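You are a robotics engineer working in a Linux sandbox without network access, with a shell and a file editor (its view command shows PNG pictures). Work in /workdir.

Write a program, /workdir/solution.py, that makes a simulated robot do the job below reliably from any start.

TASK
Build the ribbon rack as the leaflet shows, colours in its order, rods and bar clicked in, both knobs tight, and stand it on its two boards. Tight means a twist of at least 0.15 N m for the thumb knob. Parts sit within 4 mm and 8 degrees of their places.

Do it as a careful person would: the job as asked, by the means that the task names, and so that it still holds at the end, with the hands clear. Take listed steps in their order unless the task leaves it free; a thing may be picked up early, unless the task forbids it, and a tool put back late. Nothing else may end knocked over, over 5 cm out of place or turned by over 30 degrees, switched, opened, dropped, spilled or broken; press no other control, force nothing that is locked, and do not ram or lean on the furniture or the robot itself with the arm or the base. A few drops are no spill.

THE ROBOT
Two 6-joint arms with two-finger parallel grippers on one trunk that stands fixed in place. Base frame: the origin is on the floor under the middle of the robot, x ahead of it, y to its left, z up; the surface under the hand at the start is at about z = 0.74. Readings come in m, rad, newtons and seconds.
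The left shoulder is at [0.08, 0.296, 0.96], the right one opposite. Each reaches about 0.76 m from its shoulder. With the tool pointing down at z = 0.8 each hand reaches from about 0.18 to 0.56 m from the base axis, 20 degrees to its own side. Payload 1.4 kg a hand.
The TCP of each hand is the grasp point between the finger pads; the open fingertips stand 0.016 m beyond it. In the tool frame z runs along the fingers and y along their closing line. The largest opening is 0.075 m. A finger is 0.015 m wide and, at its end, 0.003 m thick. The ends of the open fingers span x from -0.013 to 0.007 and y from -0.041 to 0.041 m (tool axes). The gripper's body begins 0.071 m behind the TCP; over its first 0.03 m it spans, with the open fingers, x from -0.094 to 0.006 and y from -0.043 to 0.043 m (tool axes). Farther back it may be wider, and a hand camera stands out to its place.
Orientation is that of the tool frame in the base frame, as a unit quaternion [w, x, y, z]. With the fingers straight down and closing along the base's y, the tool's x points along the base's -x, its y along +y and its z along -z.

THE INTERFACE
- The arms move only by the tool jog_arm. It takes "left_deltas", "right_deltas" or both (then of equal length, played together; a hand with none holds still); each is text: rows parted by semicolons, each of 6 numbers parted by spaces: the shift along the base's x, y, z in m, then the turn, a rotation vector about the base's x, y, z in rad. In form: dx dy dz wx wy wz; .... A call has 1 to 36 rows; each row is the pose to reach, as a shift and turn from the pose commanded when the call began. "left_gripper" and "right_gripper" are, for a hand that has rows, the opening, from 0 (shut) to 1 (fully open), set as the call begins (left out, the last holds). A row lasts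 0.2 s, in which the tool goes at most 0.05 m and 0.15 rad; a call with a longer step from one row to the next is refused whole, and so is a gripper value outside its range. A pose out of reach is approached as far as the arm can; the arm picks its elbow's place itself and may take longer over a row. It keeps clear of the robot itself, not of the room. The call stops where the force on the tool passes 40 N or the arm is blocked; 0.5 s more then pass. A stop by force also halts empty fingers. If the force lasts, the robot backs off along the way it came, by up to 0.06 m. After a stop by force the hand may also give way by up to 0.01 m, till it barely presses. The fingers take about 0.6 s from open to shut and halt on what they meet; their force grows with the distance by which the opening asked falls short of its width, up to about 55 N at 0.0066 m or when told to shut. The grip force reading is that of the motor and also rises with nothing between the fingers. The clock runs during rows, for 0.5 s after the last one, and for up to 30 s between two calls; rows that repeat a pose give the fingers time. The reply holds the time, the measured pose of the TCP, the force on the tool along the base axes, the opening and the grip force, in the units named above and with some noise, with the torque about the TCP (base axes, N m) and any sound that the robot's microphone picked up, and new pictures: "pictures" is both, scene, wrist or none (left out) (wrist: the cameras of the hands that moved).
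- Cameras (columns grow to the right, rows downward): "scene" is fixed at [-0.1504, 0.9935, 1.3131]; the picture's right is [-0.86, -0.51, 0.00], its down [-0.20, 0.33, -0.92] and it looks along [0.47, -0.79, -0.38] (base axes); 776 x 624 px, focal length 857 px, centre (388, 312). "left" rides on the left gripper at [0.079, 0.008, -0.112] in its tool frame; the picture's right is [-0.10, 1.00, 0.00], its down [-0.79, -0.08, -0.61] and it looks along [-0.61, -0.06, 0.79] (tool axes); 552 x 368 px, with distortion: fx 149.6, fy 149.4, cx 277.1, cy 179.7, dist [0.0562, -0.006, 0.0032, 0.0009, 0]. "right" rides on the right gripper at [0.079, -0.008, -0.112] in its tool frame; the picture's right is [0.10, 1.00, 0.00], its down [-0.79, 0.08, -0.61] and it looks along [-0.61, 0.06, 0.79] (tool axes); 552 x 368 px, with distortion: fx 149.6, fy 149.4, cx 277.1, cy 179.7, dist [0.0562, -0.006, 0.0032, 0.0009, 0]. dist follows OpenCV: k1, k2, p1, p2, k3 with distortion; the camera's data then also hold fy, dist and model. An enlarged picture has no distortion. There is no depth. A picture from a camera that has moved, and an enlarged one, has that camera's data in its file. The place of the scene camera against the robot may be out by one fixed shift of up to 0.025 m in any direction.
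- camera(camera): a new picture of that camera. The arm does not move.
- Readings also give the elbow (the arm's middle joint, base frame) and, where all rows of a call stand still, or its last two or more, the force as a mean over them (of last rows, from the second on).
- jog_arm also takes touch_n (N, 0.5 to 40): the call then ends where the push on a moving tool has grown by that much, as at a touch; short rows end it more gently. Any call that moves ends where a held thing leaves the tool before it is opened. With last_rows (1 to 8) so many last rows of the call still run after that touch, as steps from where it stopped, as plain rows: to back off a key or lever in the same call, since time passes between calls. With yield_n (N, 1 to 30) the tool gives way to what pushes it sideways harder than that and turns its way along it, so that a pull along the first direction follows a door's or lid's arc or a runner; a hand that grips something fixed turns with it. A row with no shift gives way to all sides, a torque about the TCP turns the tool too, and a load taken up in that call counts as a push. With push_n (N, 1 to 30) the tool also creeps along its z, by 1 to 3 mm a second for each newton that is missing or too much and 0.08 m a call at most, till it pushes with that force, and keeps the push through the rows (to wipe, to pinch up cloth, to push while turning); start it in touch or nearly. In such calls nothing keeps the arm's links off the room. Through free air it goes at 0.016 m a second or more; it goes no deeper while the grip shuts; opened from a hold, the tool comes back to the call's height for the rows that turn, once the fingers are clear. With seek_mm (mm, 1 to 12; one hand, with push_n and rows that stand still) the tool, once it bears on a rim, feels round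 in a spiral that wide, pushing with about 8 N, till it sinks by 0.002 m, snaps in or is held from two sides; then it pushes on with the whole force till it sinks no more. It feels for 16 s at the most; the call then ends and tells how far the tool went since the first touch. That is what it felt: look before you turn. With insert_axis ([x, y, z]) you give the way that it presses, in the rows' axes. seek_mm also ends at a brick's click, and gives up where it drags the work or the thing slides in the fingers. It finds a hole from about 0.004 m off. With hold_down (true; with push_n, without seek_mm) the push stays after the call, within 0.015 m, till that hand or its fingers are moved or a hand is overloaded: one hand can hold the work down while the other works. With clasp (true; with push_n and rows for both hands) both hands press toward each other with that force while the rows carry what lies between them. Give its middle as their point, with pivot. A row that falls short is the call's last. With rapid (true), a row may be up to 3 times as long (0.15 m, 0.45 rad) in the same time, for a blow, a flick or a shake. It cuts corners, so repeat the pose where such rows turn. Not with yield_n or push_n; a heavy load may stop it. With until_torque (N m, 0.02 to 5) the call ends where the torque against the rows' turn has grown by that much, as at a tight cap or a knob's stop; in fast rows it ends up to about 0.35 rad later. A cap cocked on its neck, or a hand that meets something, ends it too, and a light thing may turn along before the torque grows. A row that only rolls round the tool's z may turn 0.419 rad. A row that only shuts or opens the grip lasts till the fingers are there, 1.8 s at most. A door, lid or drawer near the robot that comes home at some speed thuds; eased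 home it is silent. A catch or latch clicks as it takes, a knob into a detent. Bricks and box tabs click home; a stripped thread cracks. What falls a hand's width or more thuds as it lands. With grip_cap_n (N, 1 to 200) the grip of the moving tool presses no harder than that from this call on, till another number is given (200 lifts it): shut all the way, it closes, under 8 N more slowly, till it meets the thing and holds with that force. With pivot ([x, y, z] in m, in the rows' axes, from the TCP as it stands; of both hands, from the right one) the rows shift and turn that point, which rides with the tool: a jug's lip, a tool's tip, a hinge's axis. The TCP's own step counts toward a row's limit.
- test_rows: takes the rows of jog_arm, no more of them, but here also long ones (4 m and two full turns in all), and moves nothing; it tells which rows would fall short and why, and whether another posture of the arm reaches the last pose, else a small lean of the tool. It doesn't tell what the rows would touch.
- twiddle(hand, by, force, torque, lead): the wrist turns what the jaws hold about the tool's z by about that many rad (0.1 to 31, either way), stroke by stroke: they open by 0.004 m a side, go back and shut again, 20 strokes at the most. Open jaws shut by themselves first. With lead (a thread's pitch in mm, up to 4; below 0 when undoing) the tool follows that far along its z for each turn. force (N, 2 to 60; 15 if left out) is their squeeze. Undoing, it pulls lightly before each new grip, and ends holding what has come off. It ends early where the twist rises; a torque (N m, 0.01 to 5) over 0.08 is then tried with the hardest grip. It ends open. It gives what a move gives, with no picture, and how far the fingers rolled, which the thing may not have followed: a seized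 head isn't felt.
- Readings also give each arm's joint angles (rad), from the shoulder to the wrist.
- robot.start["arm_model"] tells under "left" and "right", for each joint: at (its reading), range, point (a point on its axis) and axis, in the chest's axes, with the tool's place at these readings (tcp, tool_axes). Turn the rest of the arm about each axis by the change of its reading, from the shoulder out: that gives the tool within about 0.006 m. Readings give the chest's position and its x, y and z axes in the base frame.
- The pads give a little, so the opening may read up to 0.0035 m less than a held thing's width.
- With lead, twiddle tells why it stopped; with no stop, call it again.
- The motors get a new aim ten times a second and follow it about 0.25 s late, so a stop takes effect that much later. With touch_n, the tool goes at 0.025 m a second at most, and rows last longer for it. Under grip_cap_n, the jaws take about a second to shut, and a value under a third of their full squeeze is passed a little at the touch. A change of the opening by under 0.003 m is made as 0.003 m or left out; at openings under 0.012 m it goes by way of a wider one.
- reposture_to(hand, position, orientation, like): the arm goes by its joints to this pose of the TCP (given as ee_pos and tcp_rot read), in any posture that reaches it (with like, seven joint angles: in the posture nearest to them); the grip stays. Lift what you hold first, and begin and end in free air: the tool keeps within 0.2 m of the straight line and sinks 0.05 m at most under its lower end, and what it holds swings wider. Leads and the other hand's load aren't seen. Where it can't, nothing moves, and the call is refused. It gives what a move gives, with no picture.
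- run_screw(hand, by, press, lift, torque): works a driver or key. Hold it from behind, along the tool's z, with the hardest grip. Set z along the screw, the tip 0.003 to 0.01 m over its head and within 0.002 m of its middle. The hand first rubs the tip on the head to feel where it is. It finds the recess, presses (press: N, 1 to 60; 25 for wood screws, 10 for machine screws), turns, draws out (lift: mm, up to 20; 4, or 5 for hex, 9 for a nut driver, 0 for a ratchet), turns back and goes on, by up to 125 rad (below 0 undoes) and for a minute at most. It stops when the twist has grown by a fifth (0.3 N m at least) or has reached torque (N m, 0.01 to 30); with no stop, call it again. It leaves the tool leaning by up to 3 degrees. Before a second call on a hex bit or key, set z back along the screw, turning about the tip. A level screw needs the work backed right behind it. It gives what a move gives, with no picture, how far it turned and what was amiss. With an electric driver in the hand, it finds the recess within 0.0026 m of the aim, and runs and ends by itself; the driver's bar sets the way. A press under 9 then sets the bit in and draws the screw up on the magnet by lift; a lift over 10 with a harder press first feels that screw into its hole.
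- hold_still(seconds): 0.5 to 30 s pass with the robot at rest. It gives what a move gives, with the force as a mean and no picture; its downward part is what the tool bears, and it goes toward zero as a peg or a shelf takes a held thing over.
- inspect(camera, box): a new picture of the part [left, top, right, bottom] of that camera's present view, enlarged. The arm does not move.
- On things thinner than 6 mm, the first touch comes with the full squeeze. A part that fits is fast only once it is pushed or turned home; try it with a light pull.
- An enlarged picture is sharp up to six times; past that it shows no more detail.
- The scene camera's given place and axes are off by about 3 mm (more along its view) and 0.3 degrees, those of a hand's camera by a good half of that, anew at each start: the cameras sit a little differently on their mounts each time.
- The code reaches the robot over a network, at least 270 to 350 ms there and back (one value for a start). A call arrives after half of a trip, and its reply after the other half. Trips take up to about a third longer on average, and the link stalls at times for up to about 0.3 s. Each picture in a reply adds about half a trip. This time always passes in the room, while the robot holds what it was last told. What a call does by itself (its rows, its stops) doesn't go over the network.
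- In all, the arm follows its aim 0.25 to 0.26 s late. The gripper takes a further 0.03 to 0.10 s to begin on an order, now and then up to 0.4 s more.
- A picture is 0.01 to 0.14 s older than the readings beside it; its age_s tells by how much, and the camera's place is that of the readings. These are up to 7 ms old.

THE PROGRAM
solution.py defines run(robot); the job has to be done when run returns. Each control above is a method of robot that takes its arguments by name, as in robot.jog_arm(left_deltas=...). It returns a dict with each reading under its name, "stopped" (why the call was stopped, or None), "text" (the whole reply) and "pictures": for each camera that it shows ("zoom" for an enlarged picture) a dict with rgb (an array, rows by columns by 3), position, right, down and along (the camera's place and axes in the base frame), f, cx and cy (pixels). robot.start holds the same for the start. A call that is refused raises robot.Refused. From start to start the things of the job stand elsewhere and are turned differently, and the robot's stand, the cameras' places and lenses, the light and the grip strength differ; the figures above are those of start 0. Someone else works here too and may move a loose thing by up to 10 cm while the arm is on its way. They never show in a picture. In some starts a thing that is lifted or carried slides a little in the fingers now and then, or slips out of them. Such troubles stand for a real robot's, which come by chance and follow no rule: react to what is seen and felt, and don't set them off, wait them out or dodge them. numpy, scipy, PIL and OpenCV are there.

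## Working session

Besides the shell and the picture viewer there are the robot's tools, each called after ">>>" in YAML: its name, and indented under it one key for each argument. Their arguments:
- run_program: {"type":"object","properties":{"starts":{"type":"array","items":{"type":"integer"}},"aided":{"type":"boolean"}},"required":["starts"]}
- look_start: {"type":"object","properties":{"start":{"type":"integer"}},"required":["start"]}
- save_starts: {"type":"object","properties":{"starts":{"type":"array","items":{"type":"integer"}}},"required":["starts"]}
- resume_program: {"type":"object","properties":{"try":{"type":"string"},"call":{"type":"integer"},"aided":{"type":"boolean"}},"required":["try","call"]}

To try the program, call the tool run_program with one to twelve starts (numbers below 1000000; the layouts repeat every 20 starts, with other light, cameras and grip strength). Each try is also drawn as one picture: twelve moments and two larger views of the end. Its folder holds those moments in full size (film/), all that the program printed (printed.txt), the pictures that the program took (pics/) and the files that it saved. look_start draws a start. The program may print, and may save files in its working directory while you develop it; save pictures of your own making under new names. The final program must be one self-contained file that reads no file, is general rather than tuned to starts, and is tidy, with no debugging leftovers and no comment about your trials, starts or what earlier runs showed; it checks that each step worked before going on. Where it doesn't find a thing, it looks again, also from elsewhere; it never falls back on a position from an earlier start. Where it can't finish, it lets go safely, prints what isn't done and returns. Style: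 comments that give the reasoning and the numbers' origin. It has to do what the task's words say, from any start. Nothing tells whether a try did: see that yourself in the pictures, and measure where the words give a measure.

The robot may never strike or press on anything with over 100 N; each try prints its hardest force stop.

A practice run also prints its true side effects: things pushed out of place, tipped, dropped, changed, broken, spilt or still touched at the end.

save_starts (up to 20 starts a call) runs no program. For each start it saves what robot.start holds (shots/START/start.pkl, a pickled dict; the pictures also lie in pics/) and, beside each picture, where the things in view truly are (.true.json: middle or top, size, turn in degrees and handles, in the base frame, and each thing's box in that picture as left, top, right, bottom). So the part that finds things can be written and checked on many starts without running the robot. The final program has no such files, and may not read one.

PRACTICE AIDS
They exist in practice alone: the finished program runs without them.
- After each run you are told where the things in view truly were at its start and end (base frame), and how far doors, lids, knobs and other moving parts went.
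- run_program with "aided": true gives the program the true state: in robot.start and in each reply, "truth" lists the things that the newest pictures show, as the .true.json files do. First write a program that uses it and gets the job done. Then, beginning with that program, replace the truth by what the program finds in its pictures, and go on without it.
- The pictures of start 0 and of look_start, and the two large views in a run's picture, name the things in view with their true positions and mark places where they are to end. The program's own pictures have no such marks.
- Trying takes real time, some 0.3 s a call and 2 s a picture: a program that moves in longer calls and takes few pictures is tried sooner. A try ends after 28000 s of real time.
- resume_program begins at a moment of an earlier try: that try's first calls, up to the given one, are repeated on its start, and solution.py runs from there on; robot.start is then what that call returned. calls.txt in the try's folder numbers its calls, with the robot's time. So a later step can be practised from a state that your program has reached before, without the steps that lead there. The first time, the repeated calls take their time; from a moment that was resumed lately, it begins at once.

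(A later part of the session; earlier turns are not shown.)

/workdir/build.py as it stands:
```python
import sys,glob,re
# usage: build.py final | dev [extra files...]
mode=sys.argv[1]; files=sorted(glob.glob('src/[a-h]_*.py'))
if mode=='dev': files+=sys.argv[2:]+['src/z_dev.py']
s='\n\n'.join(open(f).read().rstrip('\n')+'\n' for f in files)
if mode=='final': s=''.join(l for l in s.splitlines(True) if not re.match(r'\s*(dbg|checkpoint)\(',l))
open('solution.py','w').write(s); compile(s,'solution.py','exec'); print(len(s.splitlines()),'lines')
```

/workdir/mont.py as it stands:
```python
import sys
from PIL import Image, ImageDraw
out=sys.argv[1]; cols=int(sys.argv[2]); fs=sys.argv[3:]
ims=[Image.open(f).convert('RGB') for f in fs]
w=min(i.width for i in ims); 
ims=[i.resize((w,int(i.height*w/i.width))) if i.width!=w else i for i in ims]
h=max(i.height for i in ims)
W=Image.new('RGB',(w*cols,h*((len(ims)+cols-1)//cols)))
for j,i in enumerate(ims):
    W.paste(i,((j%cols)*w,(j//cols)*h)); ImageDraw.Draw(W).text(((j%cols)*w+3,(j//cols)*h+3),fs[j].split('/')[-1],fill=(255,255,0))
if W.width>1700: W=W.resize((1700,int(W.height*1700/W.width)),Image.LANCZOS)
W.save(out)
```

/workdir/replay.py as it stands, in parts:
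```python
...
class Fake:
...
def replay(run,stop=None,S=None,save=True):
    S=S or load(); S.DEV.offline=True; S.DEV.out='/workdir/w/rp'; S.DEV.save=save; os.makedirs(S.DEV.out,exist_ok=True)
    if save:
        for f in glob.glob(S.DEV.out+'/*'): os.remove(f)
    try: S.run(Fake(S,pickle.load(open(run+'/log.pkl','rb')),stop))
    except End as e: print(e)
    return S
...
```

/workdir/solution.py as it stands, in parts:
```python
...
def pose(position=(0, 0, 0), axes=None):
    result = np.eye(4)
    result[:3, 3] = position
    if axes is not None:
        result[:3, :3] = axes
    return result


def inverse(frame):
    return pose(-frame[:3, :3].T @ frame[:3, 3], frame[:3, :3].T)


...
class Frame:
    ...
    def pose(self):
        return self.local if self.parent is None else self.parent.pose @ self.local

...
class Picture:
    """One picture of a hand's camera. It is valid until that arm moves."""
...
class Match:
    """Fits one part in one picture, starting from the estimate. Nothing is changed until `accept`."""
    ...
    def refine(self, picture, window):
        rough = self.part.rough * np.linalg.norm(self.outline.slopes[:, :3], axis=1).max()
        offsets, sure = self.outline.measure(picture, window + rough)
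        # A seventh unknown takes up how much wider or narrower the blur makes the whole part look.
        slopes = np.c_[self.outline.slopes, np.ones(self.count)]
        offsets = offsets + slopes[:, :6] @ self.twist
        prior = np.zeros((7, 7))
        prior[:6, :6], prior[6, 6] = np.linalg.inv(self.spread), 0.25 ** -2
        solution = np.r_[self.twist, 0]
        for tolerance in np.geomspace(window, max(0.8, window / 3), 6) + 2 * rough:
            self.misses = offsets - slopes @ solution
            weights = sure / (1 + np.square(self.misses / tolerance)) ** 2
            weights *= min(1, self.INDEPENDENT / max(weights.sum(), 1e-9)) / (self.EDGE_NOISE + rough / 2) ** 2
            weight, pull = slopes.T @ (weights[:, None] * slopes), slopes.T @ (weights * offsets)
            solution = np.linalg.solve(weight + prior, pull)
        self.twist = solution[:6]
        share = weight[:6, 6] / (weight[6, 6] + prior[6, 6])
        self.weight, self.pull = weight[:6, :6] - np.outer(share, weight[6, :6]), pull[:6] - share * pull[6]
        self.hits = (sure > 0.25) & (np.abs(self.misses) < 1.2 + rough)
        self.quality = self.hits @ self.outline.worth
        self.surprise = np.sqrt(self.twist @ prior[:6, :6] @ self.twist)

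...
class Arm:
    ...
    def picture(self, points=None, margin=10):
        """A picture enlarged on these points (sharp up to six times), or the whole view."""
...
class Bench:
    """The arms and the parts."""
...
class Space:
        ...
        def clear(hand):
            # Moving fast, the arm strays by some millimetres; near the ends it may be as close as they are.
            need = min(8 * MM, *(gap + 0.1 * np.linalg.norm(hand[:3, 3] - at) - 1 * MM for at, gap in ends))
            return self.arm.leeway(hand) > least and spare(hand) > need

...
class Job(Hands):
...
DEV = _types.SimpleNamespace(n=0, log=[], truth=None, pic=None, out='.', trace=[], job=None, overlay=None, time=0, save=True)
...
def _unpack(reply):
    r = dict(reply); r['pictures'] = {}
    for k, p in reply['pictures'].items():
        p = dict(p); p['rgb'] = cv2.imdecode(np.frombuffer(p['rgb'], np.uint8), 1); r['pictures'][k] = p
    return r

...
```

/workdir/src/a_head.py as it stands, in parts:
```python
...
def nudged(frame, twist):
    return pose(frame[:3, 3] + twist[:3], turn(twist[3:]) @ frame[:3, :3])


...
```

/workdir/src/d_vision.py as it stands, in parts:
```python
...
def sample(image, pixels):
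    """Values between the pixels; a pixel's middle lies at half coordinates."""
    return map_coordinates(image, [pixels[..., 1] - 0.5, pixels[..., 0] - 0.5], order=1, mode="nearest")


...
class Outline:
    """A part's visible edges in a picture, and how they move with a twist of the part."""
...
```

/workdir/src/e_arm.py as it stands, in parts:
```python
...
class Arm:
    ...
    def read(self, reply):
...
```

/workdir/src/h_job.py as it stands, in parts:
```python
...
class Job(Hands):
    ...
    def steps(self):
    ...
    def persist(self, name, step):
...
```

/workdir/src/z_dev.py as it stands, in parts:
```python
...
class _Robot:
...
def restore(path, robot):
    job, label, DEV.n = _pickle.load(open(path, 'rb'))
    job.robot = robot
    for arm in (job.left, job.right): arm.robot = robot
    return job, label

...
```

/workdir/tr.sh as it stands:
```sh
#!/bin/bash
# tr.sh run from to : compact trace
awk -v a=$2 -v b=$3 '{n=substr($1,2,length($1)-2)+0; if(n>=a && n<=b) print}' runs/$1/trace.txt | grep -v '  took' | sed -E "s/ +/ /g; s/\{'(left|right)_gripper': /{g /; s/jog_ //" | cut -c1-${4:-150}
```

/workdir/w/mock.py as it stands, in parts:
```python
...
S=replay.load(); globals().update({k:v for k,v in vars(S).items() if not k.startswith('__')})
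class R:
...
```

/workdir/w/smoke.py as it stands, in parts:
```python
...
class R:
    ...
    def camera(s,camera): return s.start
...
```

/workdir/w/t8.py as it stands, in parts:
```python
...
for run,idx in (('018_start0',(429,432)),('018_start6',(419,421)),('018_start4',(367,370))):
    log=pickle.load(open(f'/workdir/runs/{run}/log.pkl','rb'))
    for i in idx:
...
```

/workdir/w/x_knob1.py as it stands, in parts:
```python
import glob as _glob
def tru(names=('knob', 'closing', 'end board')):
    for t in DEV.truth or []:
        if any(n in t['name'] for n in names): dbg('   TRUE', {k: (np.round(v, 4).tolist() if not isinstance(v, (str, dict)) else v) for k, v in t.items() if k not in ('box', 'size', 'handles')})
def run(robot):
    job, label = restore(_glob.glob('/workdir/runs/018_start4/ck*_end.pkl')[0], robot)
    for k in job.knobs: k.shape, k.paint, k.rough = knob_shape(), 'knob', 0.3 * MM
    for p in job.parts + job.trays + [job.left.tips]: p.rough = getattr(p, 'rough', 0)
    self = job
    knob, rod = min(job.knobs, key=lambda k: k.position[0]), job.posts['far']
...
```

>>> run_program:
  starts: [2,5,9,18]
  aided: true

```text
start 2: the program ran to its end; ended at 1622 s after 629 calls; force stops 0; side effects: none; picture: runs/023_start2/film.png
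truly, at the start (base frame, m): rack end board middle [0.512, 0.006, 0.747], turned -83.0 degrees; closing board middle [0.397, -0.19, 0.751], turned -90.0 degrees; ribbon roll middle [0.391, 0.151, 0.753], turned -91.0 degrees; ribbon roll middle [0.556, 0.232, 0.755], turned -91.0 degrees; ribbon roll middle [0.31, 0.237, 0.756], turned -91.0 degrees; ribbon roll middle [0.473, 0.15, 0.757], turned -91.0 degrees; ribbon roll middle [0.392, 0.235, 0.757], turned -91.0 degrees; ribbon roll middle [0.309, 0.153, 0.756], turned -91.0 degrees; ribbon roll middle [0.474, 0.234, 0.755], turned -91.0 degrees; ribbon roll middle [0.555, 0.148, 0.753], turned -91.0 degrees; reel rod middle [0.543, -0.227, 0.81], turned -90.0 degrees; thumb knob middle [0.476, -0.271, 0.751], turned 93.0 degrees; reel rod middle [0.543, -0.282, 0.81], turned -90.0 degrees; thumb knob middle [0.347, -0.383, 0.747], turned 63.0 degrees; guide bar middle [0.543, -0.172, 0.804], turned -90.0 degrees; reel tray middle [0.433, 0.192, 0.745], turned -91.0 degrees
truly, at the end (base frame, m): rack end board middle [0.345, 0.06, 0.769], turned 89.0 degrees; closing board middle [0.346, -0.046, 0.769], turned 150.0 degrees; ribbon roll middle [0.329, 0.044, 0.771], turned -180.0 degrees; ribbon roll middle [0.33, 0.024, 0.771], turned -180.0 degrees; ribbon roll middle [0.329, 0.001, 0.771], turned -180.0 degrees; ribbon roll middle [0.33, -0.024, 0.771], turned -180.0 degrees; ribbon roll middle [0.395, 0.04, 0.771], turned -180.0 degrees; ribbon roll middle [0.396, 0.015, 0.771], turned 1.0 degrees; ribbon roll middle [0.396, -0.008, 0.771], turned -180.0 degrees; ribbon roll middle [0.396, -0.028, 0.771], turned -180.0 degrees; reel rod middle [0.33, 0.0, 0.772], turned 0.0 degrees; thumb knob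 middle [0.33, -0.061, 0.772], turned -178.0 degrees; reel rod middle [0.396, 0.001, 0.772], turned 0.0 degrees; thumb knob middle [0.396, -0.06, 0.772], turned -179.0 degrees; guide bar middle [0.278, 0.006, 0.772], turned 0.0 degrees; rod tray middle [0.43, -0.227, 0.749], turned -90.0 degrees
calls 629 pics 251 cpu 51

start 5: the program ran to its end; ended at 859 s after 358 calls; force stops 0; side effects: rack green is still touched; picture: runs/023_start5/film.png
truly, at the start (base frame, m): rack end board middle [0.422, -0.087, 0.747], turned -11.0 degrees; closing board middle [0.308, -0.26, 0.751], turned -87.0 degrees; ribbon roll middle [0.298, 0.083, 0.753], turned -93.0 degrees; ribbon roll middle [0.466, 0.159, 0.755], turned -93.0 degrees; ribbon roll middle [0.22, 0.171, 0.756], turned -93.0 degrees; ribbon roll middle [0.379, 0.079, 0.757], turned -93.0 degrees; ribbon roll middle [0.302, 0.167, 0.757], turned -93.0 degrees; ribbon roll middle [0.216, 0.088, 0.756], turned -93.0 degrees; ribbon roll middle [0.384, 0.163, 0.755], turned -93.0 degrees; ribbon roll middle [0.461, 0.075, 0.753], turned -93.0 degrees; reel rod middle [0.456, -0.289, 0.81], turned -87.0 degrees; thumb knob middle [0.5, -0.433, 0.747], turned -170.0 degrees; reel rod middle [0.459, -0.344, 0.81], turned -87.0 degrees; thumb knob middle [0.306, -0.444, 0.747], turned 31.0 degrees; guide bar middle [0.453, -0.234, 0.804], turned -87.0 degrees; reel tray middle [0.341, 0.123, 0.745], turned -93.0 degrees
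truly, at the end (base frame, m): rack end board middle [0.322, -0.021, 0.747], turned -90.0 degrees; closing board middle [0.308, -0.26, 0.751], turned -87.0 degrees; ribbon roll middle [0.306, -0.018, 0.763], turned -50.0 degrees; ribbon roll middle [0.306, -0.018, 0.783], turned -112.0 degrees; ribbon roll middle [0.305, -0.018, 0.806], turned 106.0 degrees; ribbon roll middle [0.305, -0.018, 0.9], turned -69.0 degrees; ribbon roll middle [0.372, -0.018, 0.767], turned -131.0 degrees; ribbon roll middle [0.372, -0.018, 0.792], turned -150.0 degrees; ribbon roll middle [0.372, -0.018, 0.815], turned -103.0 degrees; ribbon roll middle [0.371, -0.018, 0.835], turned -133.0 degrees; reel rod middle [0.372, -0.018, 0.807], turned 1.0 degrees; thumb knob middle [0.5, -0.433, 0.747], turned -170.0 degrees; reel rod middle [0.306, -0.018, 0.807], turned -21.0 degrees; guide bar middle [0.254, -0.018, 0.8], turned 31.0 degrees; rod tray middle [0.344, -0.295, 0.749], turned -87.0 degrees; reel tray middle [0.341, 0.123, 0.745], turned -93.0 degrees
While putting on the green roll: the green roll lies oddly in the fingers.
While putting on the green roll: the green roll lies oddly in the fingers.
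While putting on the green roll: the green roll lies oddly in the fingers.
While putting on the green roll: the green roll lies oddly in the fingers.
While putting on the green roll: the green roll lies oddly in the fingers.
While putting on the green roll: the green roll lies oddly in the fingers.
Traceback (most recent call last):
  File "solution.py", line 1808, in run
    _run(_Robot(robot))
    ~~~~^^^^^^^^^^^^^^^
  File "solution.py", line 1711, in run
    job.persist(name, step)
    ~~~~~~~~~~~^^^^^^^^^^^^
  File "solution.py", line 1696, in persist
    raise Trouble(f"{name} failed again and again")
sol.Trouble: putting on the green roll failed again and again

calls 358 pics 165 cpu 37

start 9: the program ran to its end; ended at 1705 s after 663 calls; force stops 0; side effects: none; picture: runs/023_start9/film.png
truly, at the start (base frame, m): rack end board middle [0.344, -0.082, 0.747], turned 95.0 degrees; closing board middle [0.29, -0.206, 0.751], turned -88.0 degrees; ribbon roll middle [0.3, 0.141, 0.753], turned -93.0 degrees; ribbon roll middle [0.468, 0.217, 0.755], turned -93.0 degrees; ribbon roll middle [0.222, 0.229, 0.756], turned -93.0 degrees; ribbon roll middle [0.382, 0.137, 0.757], turned -93.0 degrees; ribbon roll middle [0.304, 0.225, 0.757], turned -93.0 degrees; ribbon roll middle [0.218, 0.145, 0.756], turned -93.0 degrees; ribbon roll middle [0.386, 0.221, 0.755], turned -93.0 degrees; ribbon roll middle [0.463, 0.133, 0.753], turned -93.0 degrees; reel rod middle [0.437, -0.238, 0.81], turned -88.0 degrees; thumb knob middle [0.516, -0.335, 0.747], turned 115.0 degrees; reel rod middle [0.439, -0.293, 0.81], turned -88.0 degrees; thumb knob middle [0.352, -0.377, 0.747], turned -24.0 degrees; guide bar middle [0.435, -0.183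, 0.804], turned -88.0 degrees; rod tray middle [0.325, -0.242, 0.749], turned -88.0 degrees
truly, at the end (base frame, m): rack end board middle [0.316, 0.062, 0.769], turned 65.0 degrees; closing board middle [0.317, -0.044, 0.769], turned 177.0 degrees; ribbon roll middle [0.299, 0.046, 0.771], turned -180.0 degrees; ribbon roll middle [0.3, 0.026, 0.771], turned -180.0 degrees; ribbon roll middle [0.3, 0.003, 0.771], turned -180.0 degrees; ribbon roll middle [0.3, -0.022, 0.771], turned -180.0 degrees; ribbon roll middle [0.365, 0.042, 0.771], turned 0.0 degrees; ribbon roll middle [0.366, 0.017, 0.771], turned 0.0 degrees; ribbon roll middle [0.366, -0.006, 0.771], turned -180.0 degrees; ribbon roll middle [0.366, -0.026, 0.771], turned -180.0 degrees; reel rod middle [0.3, 0.002, 0.772], turned 0.0 degrees; thumb knob middle [0.3, -0.059, 0.772], turned -180.0 degrees; reel rod middle [0.366, 0.003, 0.772], turned 0.0 degrees; thumb knob middle [0.366, -0.058, 0.772], turned 0.0 degrees; guide bar middle [0.248, 0.009, 0.772], turned 0.0 degrees; rod tray middle [0.325, -0.242, 0.749], turned -88.0 degrees
While putting on the black roll: the black roll lies oddly in the fingers.
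While putting on the black roll: the black roll lies oddly in the fingers.
While putting on the green roll: the green roll is not where it was.
calls 663 pics 259 cpu 54

start 18: the program ran to its end; ended at 1569 s after 636 calls; force stops 0; side effects: rack knob0 is still touched; picture: runs/023_start18/film.png
truly, at the start (base frame, m): rack end board middle [0.548, -0.035, 0.747], turned -139.0 degrees; closing board middle [0.385, -0.213, 0.751], turned -86.0 degrees; ribbon roll middle [0.407, 0.152, 0.753], turned -84.0 degrees; ribbon roll middle [0.562, 0.252, 0.755], turned -84.0 degrees; ribbon roll middle [0.317, 0.227, 0.756], turned -84.0 degrees; ribbon roll middle [0.489, 0.16, 0.757], turned -84.0 degrees; ribbon roll middle [0.399, 0.235, 0.757], turned -84.0 degrees; ribbon roll middle [0.326, 0.144, 0.756], turned -84.0 degrees; ribbon roll middle [0.48, 0.244, 0.755], turned -84.0 degrees; ribbon roll middle [0.57, 0.168, 0.753], turned -84.0 degrees; reel rod middle [0.533, -0.241, 0.81], turned -86.0 degrees; thumb knob middle [0.396, -0.269, 0.751], turned -94.0 degrees; reel rod middle [0.537, -0.296, 0.81], turned -86.0 degrees; thumb knob middle [0.408, -0.319, 0.751], turned 17.0 degrees; guide bar middle [0.53, -0.186, 0.804], turned -86.0 degrees; reel tray middle [0.444, 0.198, 0.745], turned -84.0 degrees
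truly, at the end (base frame, m): rack end board middle [0.349, 0.005, 0.747], turned -88.0 degrees; closing board middle [0.35, 0.005, 0.853], turned -88.0 degrees; ribbon roll middle [0.334, 0.007, 0.763], turned -101.0 degrees; ribbon roll middle [0.334, 0.008, 0.783], turned -125.0 degrees; ribbon roll middle [0.334, 0.008, 0.806], turned -88.0 degrees; ribbon roll middle [0.334, 0.007, 0.831], turned -98.0 degrees; ribbon roll middle [0.4, 0.009, 0.767], turned -115.0 degrees; ribbon roll middle [0.4, 0.01, 0.792], turned -72.0 degrees; ribbon roll middle [0.4, 0.01, 0.815], turned -110.0 degrees; ribbon roll middle [0.4, 0.01, 0.835], turned -90.0 degrees; reel rod middle [0.333, 0.007, 0.807], turned -7.0 degrees; thumb knob middle [0.399, 0.01, 0.867], turned -16.0 degrees; reel rod middle [0.399, 0.01, 0.807], turned 2.0 degrees; thumb knob middle [0.408, -0.319, 0.751], turned 17.0 degrees; guide bar middle [0.281, 0.006, 0.8], turned -10.0 degrees; reel tray middle [0.444, 0.198, 0.745], turned -84.0 degrees
While putting on the yellow roll: the yellow roll is not where it was.
Traceback (most recent call last):
  File "solution.py", line 1808, in run
    _run(_Robot(robot))
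    ~~~~^^^^^^^^^^^^^^^
  File "solution.py", line 1711, in run
    job.persist(name, step)
    ~~~~~~~~~~~^^^^^^^^^^^^
  File "solution.py", line 1692, in persist
    return step()
  File "solution.py", line 1586, in tighten
    twist = self.twist(arm, knob, len(hands) - 1, seated=twist > 0.1)
  File "solution.py", line 1617, in twist
    self.guard(arm, arm.jog([arm.pressing(30, reading)] * 4))
                    ~~~~~~~^^^^^^^^^^^^^^^^^^^^^^^^^^^^^^^^^
  File "solution.py", line 855, in jog
    reply = self.order("jog_arm", **options)
  File "solution.py", line 839, in order
    reply = getattr(self.robot, control)(**arguments)
  File "solution.py", line 1753, in call
    reply = getattr(s._r, name)(**kw)
Refused: row 1 steps farther than a row can; nothing moved

calls 636 pics 246 cpu 49
```

View /workdir/runs/023_start2/film.png

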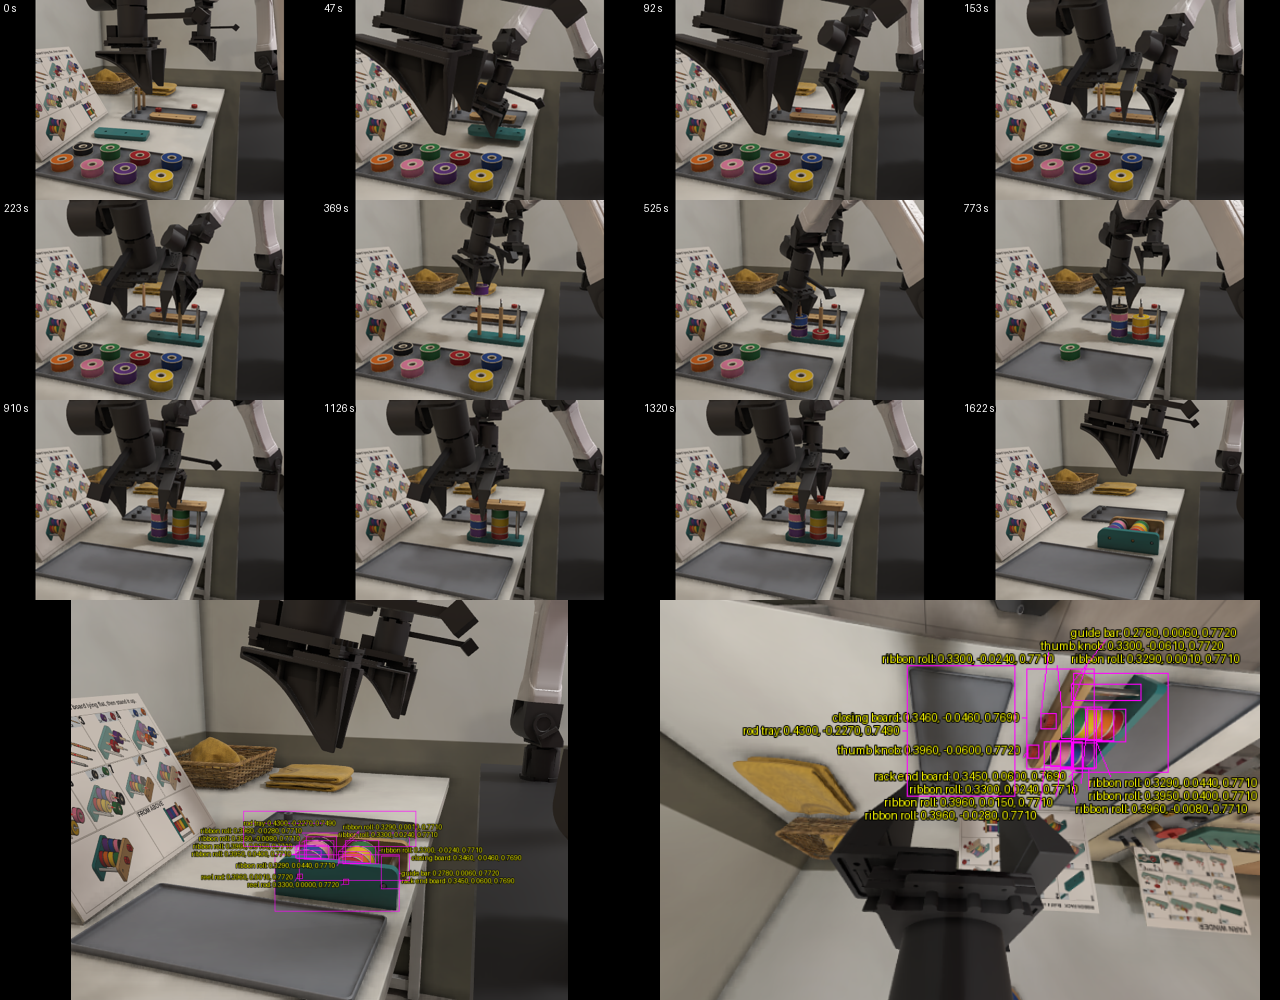

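```bash
cd /workdir; for r in 023_start2 023_start9 023_start18; do echo $r; grep -E "\] (stroke|twist|tight|lean|=====.*(knob|stand|end))" runs/$r/trace.txt | sed -E 's/ +/ /g; s/(gap [-0-9]+\.[0-9]{2})[0-9]*/\1/; s/twist \[ ?[^ ]+ [^ ]+ ([^]]+)\].*/T\1/' | cut -c1-60 | awk '/=====/{printf "\n"} {$1=""; printf "%s;",$0}'; echo; done
```

```text
023_start2

 ===== putting_a_knob_on_the_far_rod t 916 cpu 37;
 ===== tightening_the_far_knob t 988 cpu 40; stroke 37 gap 4.13; stroke 37 gap 3.85; stroke 37 gap 3.50; stroke 37 gap 2.87; stroke 37 gap 2.48; stroke 37 gap 1.90; stroke 37 gap 1.51; stroke 37 gap 1.02; T0.11; T0.07; T0.12; T0.15; T0.21; T0.21; T0.27; T0.3; tight, gap -0.00;
 ===== putting_a_knob_on_the_middle_rod t 1239 cpu 43;
 ===== tightening_the_middle_knob t 1293 cpu 46; stroke 37 gap 3.82; stroke 37 gap 3.94; stroke 37 gap 3.57; stroke 37 gap 3.25; stroke 37 gap 2.74; stroke 37 gap 2.12; stroke 37 gap 1.65; stroke 37 gap 1.16; T0.05; T0.1; T0.12; T0.15; T0.2; T0.22; T0.3; T0.35; tight, gap -0.02;
 ===== standing_the_rack_up t 1550 cpu 49; lean 10.0;
 ===== end t 1609 cpu 51;
023_start9

 ===== putting_a_knob_on_the_far_rod t 937 cpu 39;
 ===== tightening_the_far_knob t 1000 cpu 41; stroke 37 gap 4.47; stroke 37 gap 3.96; stroke 37 gap 3.43; stroke 37 gap 2.40; stroke 37 gap 1.77; stroke 37 gap 1.12; stroke 37 gap 0.60; stroke 37 gap 0.13; T0.11; T0.13; T0.13; T-0.06; T0.09; T0.18; T0.19; T0.19; T0.21; T0.25; T0.28; tight, gap -0.08;
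 ===== putting_a_knob_on_the_middle_rod t 1315 cpu 45;
 ===== tightening_the_middle_knob t 1368 cpu 48; stroke 37 gap 3.97; stroke 37 gap 3.71; stroke 37 gap 3.52; stroke 37 gap 3.08; stroke 37 gap 2.53; stroke 37 gap 1.81; stroke 37 gap 1.50; stroke 37 gap 1.05; T-0.01; T0.02; T0.08; T0.1; T0.14; T0.19; T0.2; T0.17; T0.36; T0.32; tight, gap 0.25;
 ===== standing_the_rack_up t 1635 cpu 52; lean 8.0;
 ===== end t 1693 cpu 53;
023_start18

 ===== putting_a_knob_on_the_far_rod t 910 cpu 39;
 ===== tightening_the_far_knob t 964 cpu 42; stroke 15 gap 4.22; stroke 15 gap 4.03; stroke 15 gap 3.93; stroke 14 gap 3.63; stroke 13 gap 3.23; stroke 13 gap 3.11; stroke 13 gap 2.83; stroke 13 gap 2.73; stroke 12 gap 2.82; stroke 12 gap 2.69; stroke 12 gap 2.42; stroke 12 gap 1.67; stroke 11 gap 1.63; stroke 11 gap 1.54; stroke 11 gap 1.46; stroke 12 gap 1.03; stroke 11 gap 0.90; stroke 11 gap 0.92; stroke 11 gap 0.57; stroke 10 gap 0.71; stroke 10 gap 0.69; stroke 10 gap 0.73; stroke 10 gap -0.05; T0.13; T0.11; stroke 9 gap 0.08;
```

```bash
cd /workdir && ls -l --time-style=full-iso runs/023_*/film.png | cut -c30-; grep -n "MISHAP" runs/023_start5/trace.txt runs/023_start9/trace.txt runs/023_start18/trace.txt | cut -c1-110; ./tr.sh 023_start5 318 334 170
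```

```text
693 1970-01-01 00:00:00.000000000 +0000 runs/023_start18/film.png
575 1970-01-01 00:00:00.000000000 +0000 runs/023_start2/film.png
780 1970-01-01 00:00:00.000000000 +0000 runs/023_start5/film.png
733 1970-01-01 00:00:00.000000000 +0000 runs/023_start9/film.png
runs/023_start5/trace.txt:672:[343] MISHAP the green roll lies oddly in the fingers
runs/023_start5/trace.txt:676:[346] MISHAP the green roll lies oddly in the fingers
runs/023_start5/trace.txt:680:[349] MISHAP the green roll lies oddly in the fingers
runs/023_start5/trace.txt:684:[352] MISHAP the green roll lies oddly in the fingers
runs/023_start5/trace.txt:688:[355] MISHAP the green roll lies oddly in the fingers
runs/023_start5/trace.txt:692:[358] MISHAP the green roll lies oddly in the fingers
runs/023_start9/trace.txt:595:[300] MISHAP the black roll lies oddly in the fingers
runs/023_start9/trace.txt:599:[303] MISHAP the black roll lies oddly in the fingers
runs/023_start9/trace.txt:660:[330] MISHAP the green roll is not where it was
runs/023_start18/trace.txt:539:[271] MISHAP the yellow roll is not where it was
[318] ~ l 14r [ 0. 1. -12.1] 0.3° {'touch_n': 4} -> [369.9 -15.3 898.3] F [-0. 0. -0.] w 50.9 t768 
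[319] ~ l 14r [ 0.2 -0.5 0.7] 0.1° {'touch_n': 4} -> [369.7 -15.8 899. ] F [-0. 0. 0.] w 50.9 t771 
[320] match black roll q 0.88 n 111 s 2.6 mm [ 0.1 -0. 0.2] deg [-0.2 -0.2 -0. ] f 283
[320] match teal board q 0.73 n 356 s 0.5 mm [-0.3 -0.2 0.2] deg [ 0. -0. 0.] f 283
[320] match rod q 0.69 n 20 s 0.6 mm [ 0. -0.1 0.1] deg [ 0. -0. -0.] f 283
[321] match black roll q 0.76 n 10 s 0.1 mm [0. 0. 0.] deg [-0. -0. 0.] f 842
[321] match teal board q 0.86 n 207 s 1.2 mm [0. 0.1 0.1] deg [-0. 0. -0.] f 842
[321] match rod q 0.88 n 58 s 0.7 mm [0.1 0. 0.1] deg [-0. 0. 0.] f 842
[322] match black roll q 0.90 n 109 s 2.5 mm [ 0.1 -0. 0.2] deg [-0.2 -0.2 -0. ] f 283
[322] match teal board q 0.77 n 355 s 0.4 mm [-0. 0. -0.] deg [-0. -0. 0.] f 283
[322] match rod q 0.71 n 19 s 0.0 mm [ 0. 0. -0.] deg [-0. 0. 0.] f 283
[323] ~ l 14r [ 0. -0.4 0.3] 0.3° {'touch_n': 4} -> [370.6 -16.9 899.7] F [0. 0. 1.] w 50.9 t777 
[324] ~ l 14r [-0.4 0.3 -0.2] 0.2° {'touch_n': 4} -> [370.6 -16.5 899.2] F [ 0. -1. 1.] w 50.9 t780 
[325] ~ l 14r [-0.4 0.1 0.1] 0.1° {'touch_n': 4} -> [369.8 -16.1 899.3] F [ 1. -0. 0.] w 50.9 t784 
[326] ~ l 26r [ -0.8 0. -35.9] 0.1° -> [369.2 -16.8 863.8] F [0. 1. 1.] w 50.9 t790 
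[326] feel black roll [0. 0.] [ 0.62 -0.65] [-0.5 0.01 0.31]
[327] ~ l 15r [ 0.6 -0.8 -12.9] 0.0° -> [369. -17.3 852.3] F [ 0. -1. 0.] w 50.9 t794 
[327] roll at [ 0.36 -0.57 73.78] wanted 72.00000000000001
[328] ~ l 4r [-0.6 -0.3 1.8] 0.2° -> [368.3 -17.6 852.4] F [-1. 0. -0.] w 50.9 t795 
[329] ~ l 1r [0. 0. 0.] 0.0° {g 0.853} -> [368.5 -17.4 852.4] F [ 1. 0. -1.] w 63.8 t797 
[330] ~ l 7r [-0. 0.7 58.3] 0.1° -> [367.8 -17. 908.3] F [1. 0. 1.] w 63.8 t799 
[331] match teal board q 0.76 n 413 s 0.6 mm [-0.6 -0.4 -0.2] deg [-0.1 -0. -0.1] f 335
[332] match black roll q 0.92 n 226 s 0.7 mm [-0.5 -0. -0.1] deg [ 0. -0.1 0. ] f 902
[332] ===== putting_on_the_green_roll t 799 cpu 33
[332] choose green roll 6.49 left [374. 81. 765.] yaw -70 pitch 28
[333] ~ l 25r [ 8.8 98.9 -104.6] 25.7° {g 0.907} -> [377.9 80.9 807.7] F [ 0. -1. 1.] w 67.8 t807 
[334] match green roll q 0.96 n 259 s 1.0 mm [ 0.4 0.5 -0.5] deg [-0.1 0. -0. ] f 902
```

```bash
cd /workdir && ./tr.sh 023_start5 335 347 170; ./tr.sh 023_start9 294 307 170; ./tr.sh 023_start9 324 336 150; python mont.py w/m.png 3 runs/023_start5/v33[6-9].jpg runs/023_start5/v34[0-3].jpg runs/023_start9/v29[6-9].jpg runs/023_start9/v30[0-6].jpg
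```

```text
[335] ~ l 14r [ 0.6 1.4 -1.5] 0.3° -> [378.3 83.1 804.6] F [ 0. -0. -0.] w 67.8 t811 
[336] ~ l 15r [ -0.2 -0.6 -39.4] 0.1° {'touch_n': 6} -> [378.3 81.9 765.9] F [-0. 0. -0.] w 67.8 t816 
[337] match green roll q 0.89 n 251 s 0.5 mm [-0.3 -0. 0. ] deg [-0.1 0. -0. ] f 899
[338] ~ l 1r [0. 0. 0.] 0.0° {g 0.0} -> [378.1 81.9 765.9] F [1. 0. 0.] w 50.7 t819 
[339] ~ l 7r [ 0. 0. 25.2] 0.2° -> [376.5 83.5 786.6] F [-0. 0. -0.] w 50.6 t821 
[340] match green roll q 0.85 n 231 s 0.3 mm [ 0.4 -0.1 -0.2] deg [ 0. -0. 0.] f 899
[341] ~ l 25r [-75.4 -97.9 120.4] 24.1° -> [303.4 -14.2 910.9] F [1. 1. 1.] w 50.7 t828 
[342] match green roll q 0.43 n 247 s 0.2 mm [ 0.1 -0.1 -0.1] deg [-0. -0. -0.] f 899
[343] match green roll q 0.30 n 240 s 0.0 mm [ 0.1 -0.1 -0.1] deg [-0. -0. -0.] f 792
[343] MISHAP the green roll lies oddly in the fingers
[344] ~ l 20r [-0.2 -1. 0.4] 0.2° -> [301.8 -14.6 910.2] F [-0. -0. 0.] w 50.6 t834 
[345] match green roll q 0.45 n 230 s 0.1 mm [ 0.1 -0.1 -0.1] deg [-0. 0. -0.] f 899
[346] match green roll q 0.34 n 240 s 0.1 mm [ 0.2 -0.2 -0.1] deg [-0. -0.1 -0. ] f 792
[346] MISHAP the green roll lies oddly in the fingers
[347] ~ l 20r [ 0.7 -0.7 0.7] 0.1° -> [303.2 -17.1 911.5] F [-0. 0. -0.] w 50.6 t840 
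[294] match black roll q 0.95 n 235 s 0.6 mm [-0.3 -0.1 -0.3] deg [ 0. -0.1 -0. ] f 902
[295] ~ l 1r [0. 0. 0.] 0.0° {g 0.0} -> [459.5 135.5 762.7] F [-0. -0. -1.] w 50.6 t706 
[296] ~ l 7r [-0.2 0.4 25.6] 0.1° -> [458.3 135.8 783.3] F [ 0. -0. -0.] w 50.6 t708 
[297] match black roll q 0.92 n 233 s 0.9 mm [-0.5 0.9 0.5] deg [-0. 0.2 -0. ] f 902
[298] ~ l 27r [ -93.4 -135.4 118.9] 29.4° -> [365.2 0.8 905.7] F [-1. -0. 0.] w 50.6 t715 
[299] match black roll q 0.58 n 234 s 2.3 mm [-1.2 0.3 1.2] deg [-1.1 -0.4 0. ] f 902
[300] match black roll q 0.57 n 237 s 0.4 mm [-1.7 0.4 1.4] deg [-1.1 -0.2 0. ] f 874
[300] MISHAP the black roll lies oddly in the fingers
[301] ~ l 20r [ 0.9 -0.4 0.8] 0.3° -> [366.8 0.2 905.6] F [ 1. -0. -0.] w 50.6 t722 
[302] match black roll q 0.59 n 237 s 2.4 mm [-1.4 0.3 1.2] deg [-1.2 -0.3 0. ] f 902
[303] match black roll q 0.58 n 239 s 0.5 mm [-1.8 0.4 1.4] deg [-1.1 -0.1 0. ] f 874
[303] MISHAP the black roll lies oddly in the fingers
[304] ~ l 20r [-0.2 -0. 0.8] 0.1° -> [367.3 -0.4 908.6] F [1. 1. 0.] w 50.6 t728 
[305] match black roll q 0.60 n 235 s 2.4 mm [-1.3 0.3 1.2] deg [-1.1 -0.4 0. ] f 902
[306] match teal board q 0.73 n 245 s 0.8 mm [-0.4 -0.1 -0.5] deg [0. 0.1 0.1] f 358
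[307] match teal board q 0.78 n 449 s 1.1 mm [ 0.4 -0.3 -0.1] deg [ 0. -0. -0.1] f 784
[324] ~ l 7r [ 0.1 1.1 58.6] 0.1° -> [366.8 2.4 904. ] F [ 0. -0. 0.] w 63.8 t772 
[325] match teal board q 0.71 n 251 s 1.1 mm [-0.2 1. -0.4] deg [0.2 0.1 0.1] f 349
[326] match black roll q 0.91 n 230 s 1.1 mm [ 0.5 0.3 -0.4] deg [-0.1 -0.1 0. ] f 903
[326] ===== putting_on_the_green_roll t 772 cpu 31
[326] choose green roll 6.83 left [383. 139. 765.] yaw -27 pitch 18
[327] ~ l 25r [ 11.2 140.2 -103.4] 11.1° {g 0.907} -> [377.7 143.1 803.2] F [ 1. 0. -0.] w 67.8 t780 
[328] match green roll q 0.00 n 261 s 0.0 mm [0. 0. 0.] deg [0. 0. 0.] f 902
[329] match green roll q 0.00 n 258 s 0.0 mm [0. 0. 0.] deg [0. 0. 0.] f 874
[330] match green roll q 0.00 n 221 s 0.0 mm [0. 0. 0.] deg [0. 0. 0.] f 656
[330] MISHAP the green roll is not where it was
[330] find green roll
[331] ~ l 16r [-82.4 80. 185.4] 27.7° -> [294.1 220.5 986. ] F [-0. -0. -1.] w 67.8 t786 
[333] match green roll q 0.93 n 202 s 0.2 mm [-3.9 2.8 -0.2] deg [ 0. -0. 0.] f 913
[333] choose green roll 7.15 left [309. 148. 765.] yaw -12 pitch 8
[334] ~ l 26r [ 7.7 -71.3 -184. ] 12.5° {g 0.907} -> [302.9 152.4 803.8] F [-0. 1. 1.] w 67.8 t794 
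[335] match green roll q 0.92 n 251 s 1.1 mm [-0.9 -1.1 -0.3] deg [-0. -0.1 0. ] f 901
[336] ~ l 15r [ -1. -2.1 -39.6] 0.2° {'touch_n': 6} -> [302.9 149.5 764.5] F [0. 0. 0.] w 67.8 t800 
```

View /workdir/w/m.png

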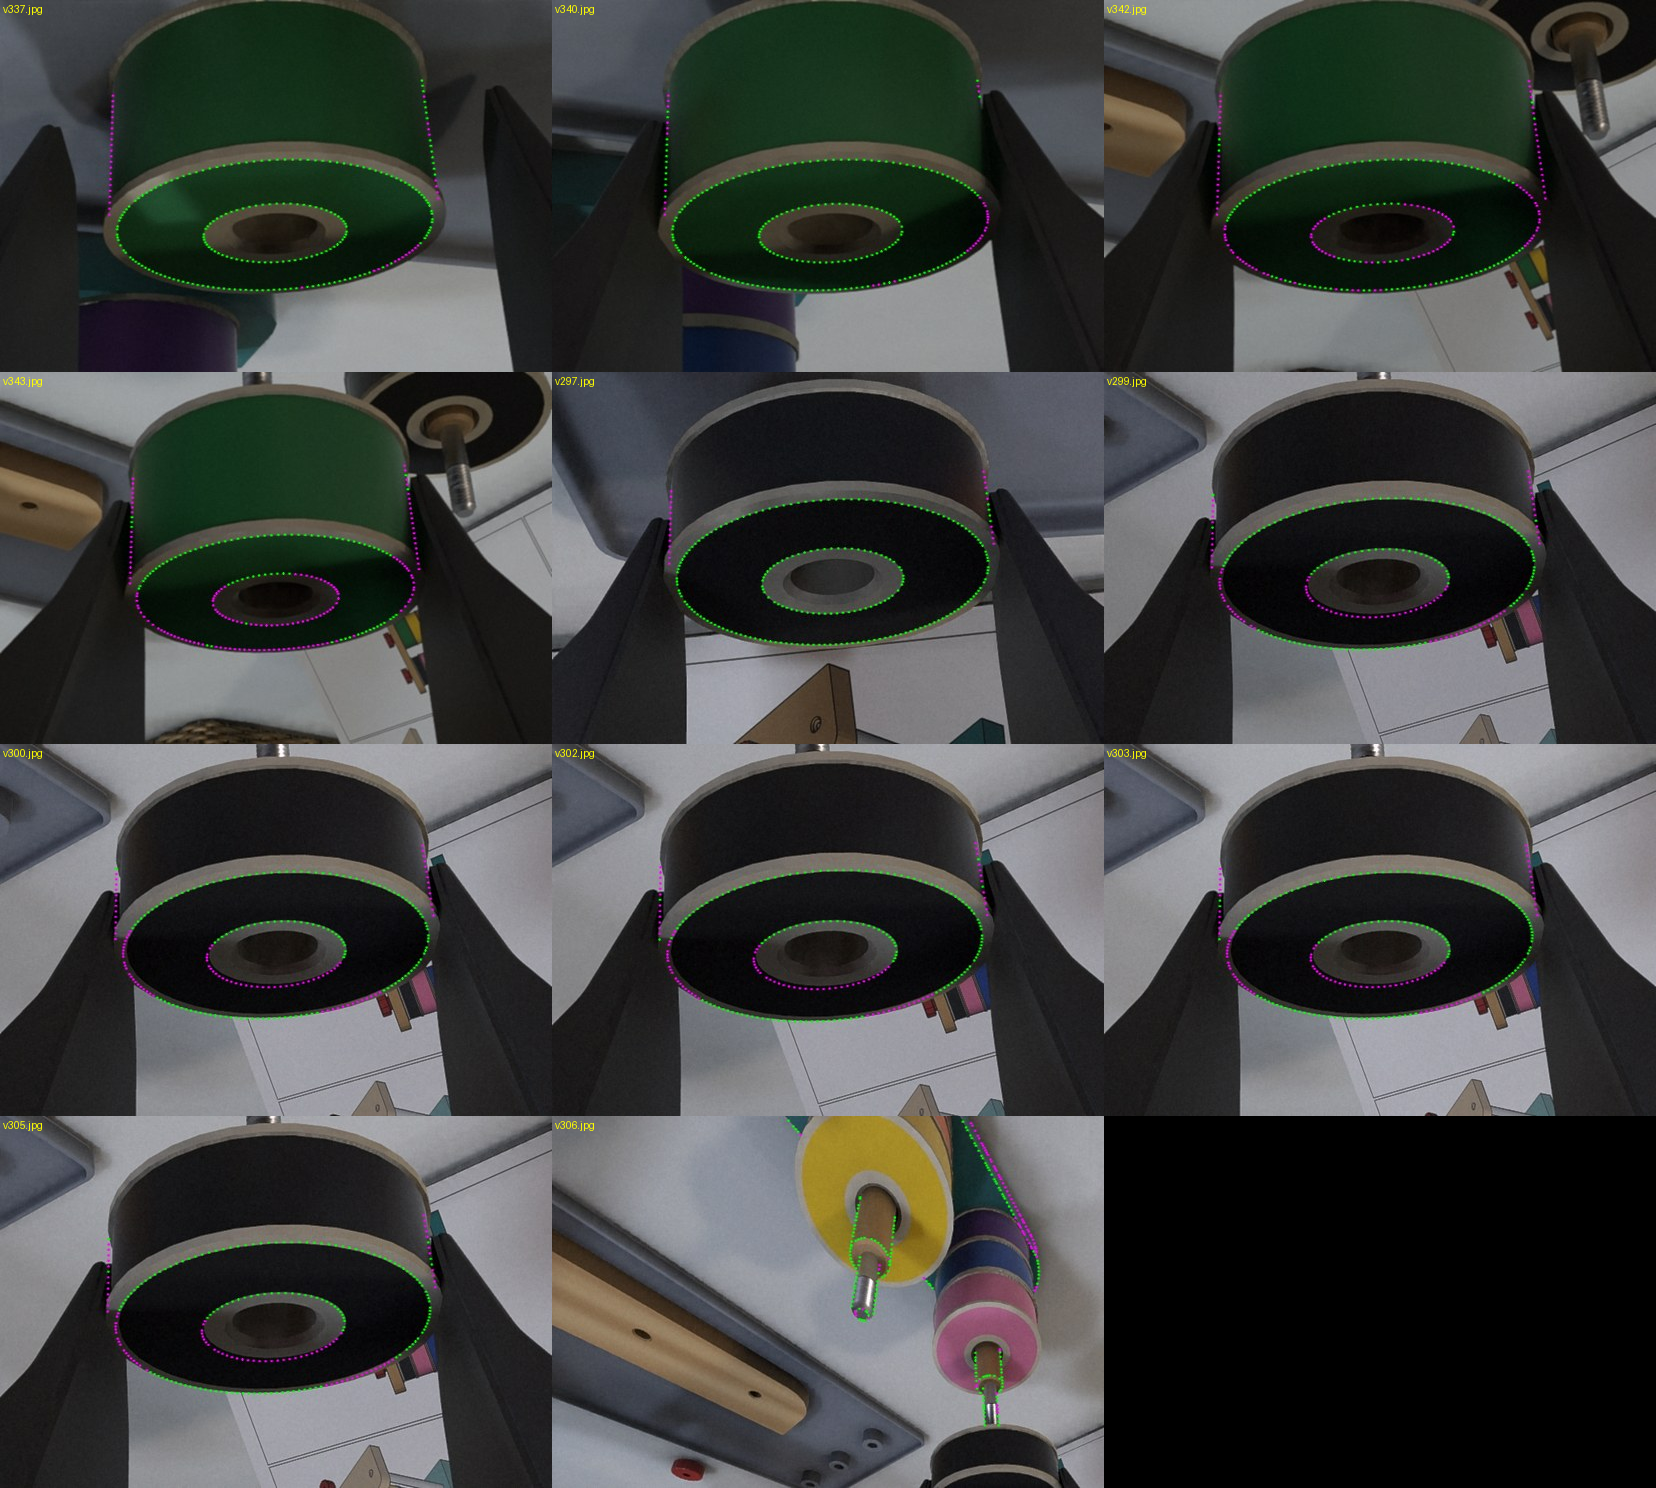

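```bash
cd /workdir && cat > w/dump.py <<'E'
# replays a run with its own solution.py and stores every match as a light case
import sys,pickle,os,importlib.util,numpy as np,cv2
sys.path.insert(0,'/workdir'); import replay
run=sys.argv[1]
spec=importlib.util.spec_from_file_location('solution',f'/workdir/runs/{run}/solution.py'); S=importlib.util.module_from_spec(spec); spec.loader.exec_module(S)
cases=[]; job=[None]
bi=S.Bench.__init__
def binit(s,r): bi(s,r); job[0]=s
S.Bench.__init__=binit
mi=S.Match.__init__
def init(s,picture,part,others,search=None):
    b=job[0]; allp=b.parts+[p for a in b.arms for p in a.fingers+[a.body,a.tips]]+[b.plate]
    st=[(p.pose.copy(),allp.index(p.parent) if p.parent in allp else -1 if p.parent is None else -2,p.sunk,p in others) for p in allp]
    mi(s,picture,part,others,search)
    arm=b.left if picture.camera is b.left.camera else b.right
    cases.append(dict(n=S.DEV.pic,side=arm.side,gains=arm.gains,cam=picture.camera.pose.copy(),state=st,part=allp.index(part),name=part.name,held=part.parent is arm,spread=s.spread,search=search,q=s.quality,count=s.count,twist=s.twist,surprise=getattr(s,'surprise',0)))
S.Match.__init__=init
replay.replay(f'/workdir/runs/{run}',S=S,save=False)
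os.makedirs('/workdir/w/cases',exist_ok=True); pickle.dump(cases,open(f'/workdir/w/cases/{run}.pkl','wb')); print(run,len(cases))
E
cat > w/cases.py <<'E'
import sys,pickle,glob,os,numpy as np
sys.path.insert(0,'/workdir'); sys.path.insert(0,'/workdir/w')
from mock import *
B=Job(R(0)); ALL=B.parts+[p for a in B.arms for p in a.fingers+[a.body,a.tips]]+[B.plate]
S.DEV.save=False
def runs(): return sorted(os.path.basename(f)[:-4] for f in glob.glob('/workdir/w/cases/*.pkl'))
def load(run):
    return pickle.load(open(f'/workdir/w/cases/{run}.pkl','rb')),pickle.load(open(f'/workdir/runs/{run}/log.pkl','rb'))
class Cam:
    def __init__(s,p): s.pose=p; s.position=p[:3,3]
    def sway(s,p): return 0
def setup(c,log):
    for p,(P,par,sunk,_) in zip(ALL,c['state']):
        p.parent=ALL[par] if par>=0 else None; p.sunk=sunk
        p.local=inverse(c['state'][par][0])@P if par>=0 else P
    data=list(S._unpack(log[c['n']][2])['pictures'].values())[0]
    return Picture(data,Cam(c['cam']),c['gains']),ALL[c['part']],[p for p,s in zip(ALL,c['state']) if s[3]]
def match(c,log):
    pic,part,others=setup(c,log)
    B.belief.cov=c['spread']-np.diag(Match.FLOOR**2); Match.sway=lambda s:np.eye(6); S.DEV.overlay=None; S.DEV.trace.clear()
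    return Match(pic,part,others,c['search']),pic
E
ls runs/01[68]*/solution.py runs/023*/solution.py >/dev/null; (for g in "023_start2 023_start5 018_start0 016_start14" "023_start9 023_start18 018_start4 018_start6"; do (for r in $g; do python w/dump.py $r 2>&1 | tail -1; done) & done; wait); du -sh w/cases
```

```text
023_start9 186
023_start2 369
023_start18 319
023_start5 235
018_start4 278
018_start0 311
016_start14 0
018_start6 328
9.2M	w/cases
```

```bash
cd /workdir && python - <<'E'
s=open('w/dump.py').read()
s=s.replace("replay.replay(f'/workdir/runs/{run}',S=S,save=False)\n",'''import glob
log=pickle.load(open(f'/workdir/runs/{run}/log.pkl','rb')); S.DEV.save=False
for ck in sorted(glob.glob(f'/workdir/runs/{run}/ck*.pkl')):
    fake=replay.Fake(S,log); j,label=S.restore(ck,S._Robot(fake)); job[0]=j; fake.i=S.DEV.n; S.DEV.log.clear()
    for name,step in j.steps():
        if name.replace(' ','_')==label:
            try: j.persist(name,step)
            except (replay.End,Exception) as e: print(run,label,str(e)[:60])
''')
open('w/dump.py','w').write(s)
E
rm w/cases/*; (for g in "023_start2 023_start5 018_start0" "023_start9 023_start18 018_start4 018_start6"; do (for r in $g; do python w/dump.py $r 2>&1 | tail -4; done) & done; wait)
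cat > w/t.py <<'E'
from cases import *
import collections
D=collections.defaultdict(list)
for r in runs():
    C,log=load(r)
    for c in C:
        if c['name'].endswith('roll') and c['q']>.25 and c['count']>60 and c['search'] is None:
            pic,part,others=setup(c,log); part.local=(inverse(part.parent.pose) if part.parent else np.eye(4))@nudged(part.pose,c['twist'])
            o=Outline(pic,part,others); face=np.abs(o.points['along']@part.axis)<.5
            if face.sum()<30: continue
            k=max(2.5,0); a=o.pixels[face]-k*o.normals[face]; b=o.pixels[face]+k*o.normals[face]
            vi,vo=sample(pic.hsv[...,2],a),sample(pic.hsv[...,2],b); si=sample(pic.hsv[...,1],a); so=sample(pic.hsv[...,1],b)
            D[part.paint].append(np.c_[vi/pic.white,vo/pic.white,vo/vi,si,so,vi*255])
for k,v in D.items():
    v=np.concatenate(v); print(k,len(v),*[np.percentile(v[:,i],[.5,5,50,95,99.5]) for i in (0,1,2,3,4)],np.percentile(v[:,5],[.5,5]))
E
python build.py dev; cd w; python t.py
```

```text
023_start2 369
While putting on the black roll: the black roll lies oddly in the fingers.
While putting on the black roll: the black roll lies oddly in the fingers.
While putting on the green roll: the green roll is not where it was.
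023_start9 378
While putting on the green roll: the green roll lies oddly in the fingers.
While putting on the green roll: the green roll lies oddly in the fingers.
023_start5 putting_on_the_green_roll putting on the green roll failed again and again
023_start5 235
While putting on the yellow roll: the yellow roll is not where it was.
023_start18 tightening_the_far_knob row 1 steps farther than a row can; nothing moved
023_start18 351
While clicking the rod into the middle hole: the rod did not find its hole.
018_start0 307
018_start4 274
While putting on the black roll: the black roll did not go onto its rod.
While putting on the black roll: the black roll did not go onto its rod.
While putting on the closing board: the closing board is not in the fingers.
018_start6 322
1806 lines
purple 8665 [0.11 0.17 0.52 0.93 1.13] [0.17 0.29 0.81 1.33 1.56] [1.11 1.29 1.51 1.94 5.53] [0.33 0.45 0.55 0.64 0.69] [0.01 0.02 0.11 0.24 0.29] [17.17 27.01]
red 9399 [0.19 0.22 0.59 0.9  1.08] [0.23 0.29 0.73 1.11 1.34] [0.97 1.13 1.24 1.53 3.58] [0.63 0.67 0.73 0.81 0.86] [0.01 0.04 0.15 0.27 0.35] [29.17 36.39]
blue 9545 [0.13 0.23 0.64 0.96 1.05] [0.19 0.33 0.81 1.2  1.39] [0.72 1.11 1.28 1.58 3.11] [0.41 0.55 0.64 0.71 0.75] [0.01 0.02 0.09 0.24 0.3 ] [21.3  37.32]
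orange 8664 [0.19 0.28 0.65 1.01 1.13] [0.17 0.27 0.65 1.   1.12] [0.67 0.86 0.98 1.26 3.  ] [0.72 0.75 0.8  0.87 0.9 ] [0.01 0.03 0.14 0.26 0.35] [29.34 43.84]
pink 8754 [0.21 0.29 0.8  1.17 1.36] [0.18 0.29 0.77 1.13 1.33] [0.72 0.85 0.95 1.1  3.52] [0.35 0.37 0.42 0.48 0.52] [0.01 0.02 0.12 0.23 0.29] [32.54 44.03]
yellow 9384 [0.18 0.29 0.86 1.06 1.18] [0.16 0.25 0.79 1.   1.13] [0.7  0.83 0.93 0.99 1.38] [0.64 0.67 0.78 0.88 0.91] [0.02 0.03 0.16 0.3  0.33] [29.13 44.9 ]
black 10350 [0.03 0.05 0.14 0.26 0.38] [0.07 0.25 0.69 1.08 1.24] [ 0.92  2.6   4.83  7.1  15.33] [0.02 0.03 0.1  0.28 0.42] [0.01 0.02 0.11 0.21 0.28] [5.13 8.05]
green 10642 [0.06 0.11 0.35 0.73 0.9 ] [0.14 0.22 0.64 1.22 1.49] [1.12 1.53 1.79 2.75 4.1 ] [0.37 0.47 0.54 0.64 0.7 ] [0.01 0.02 0.12 0.27 0.32] [ 7.7  15.56]
```

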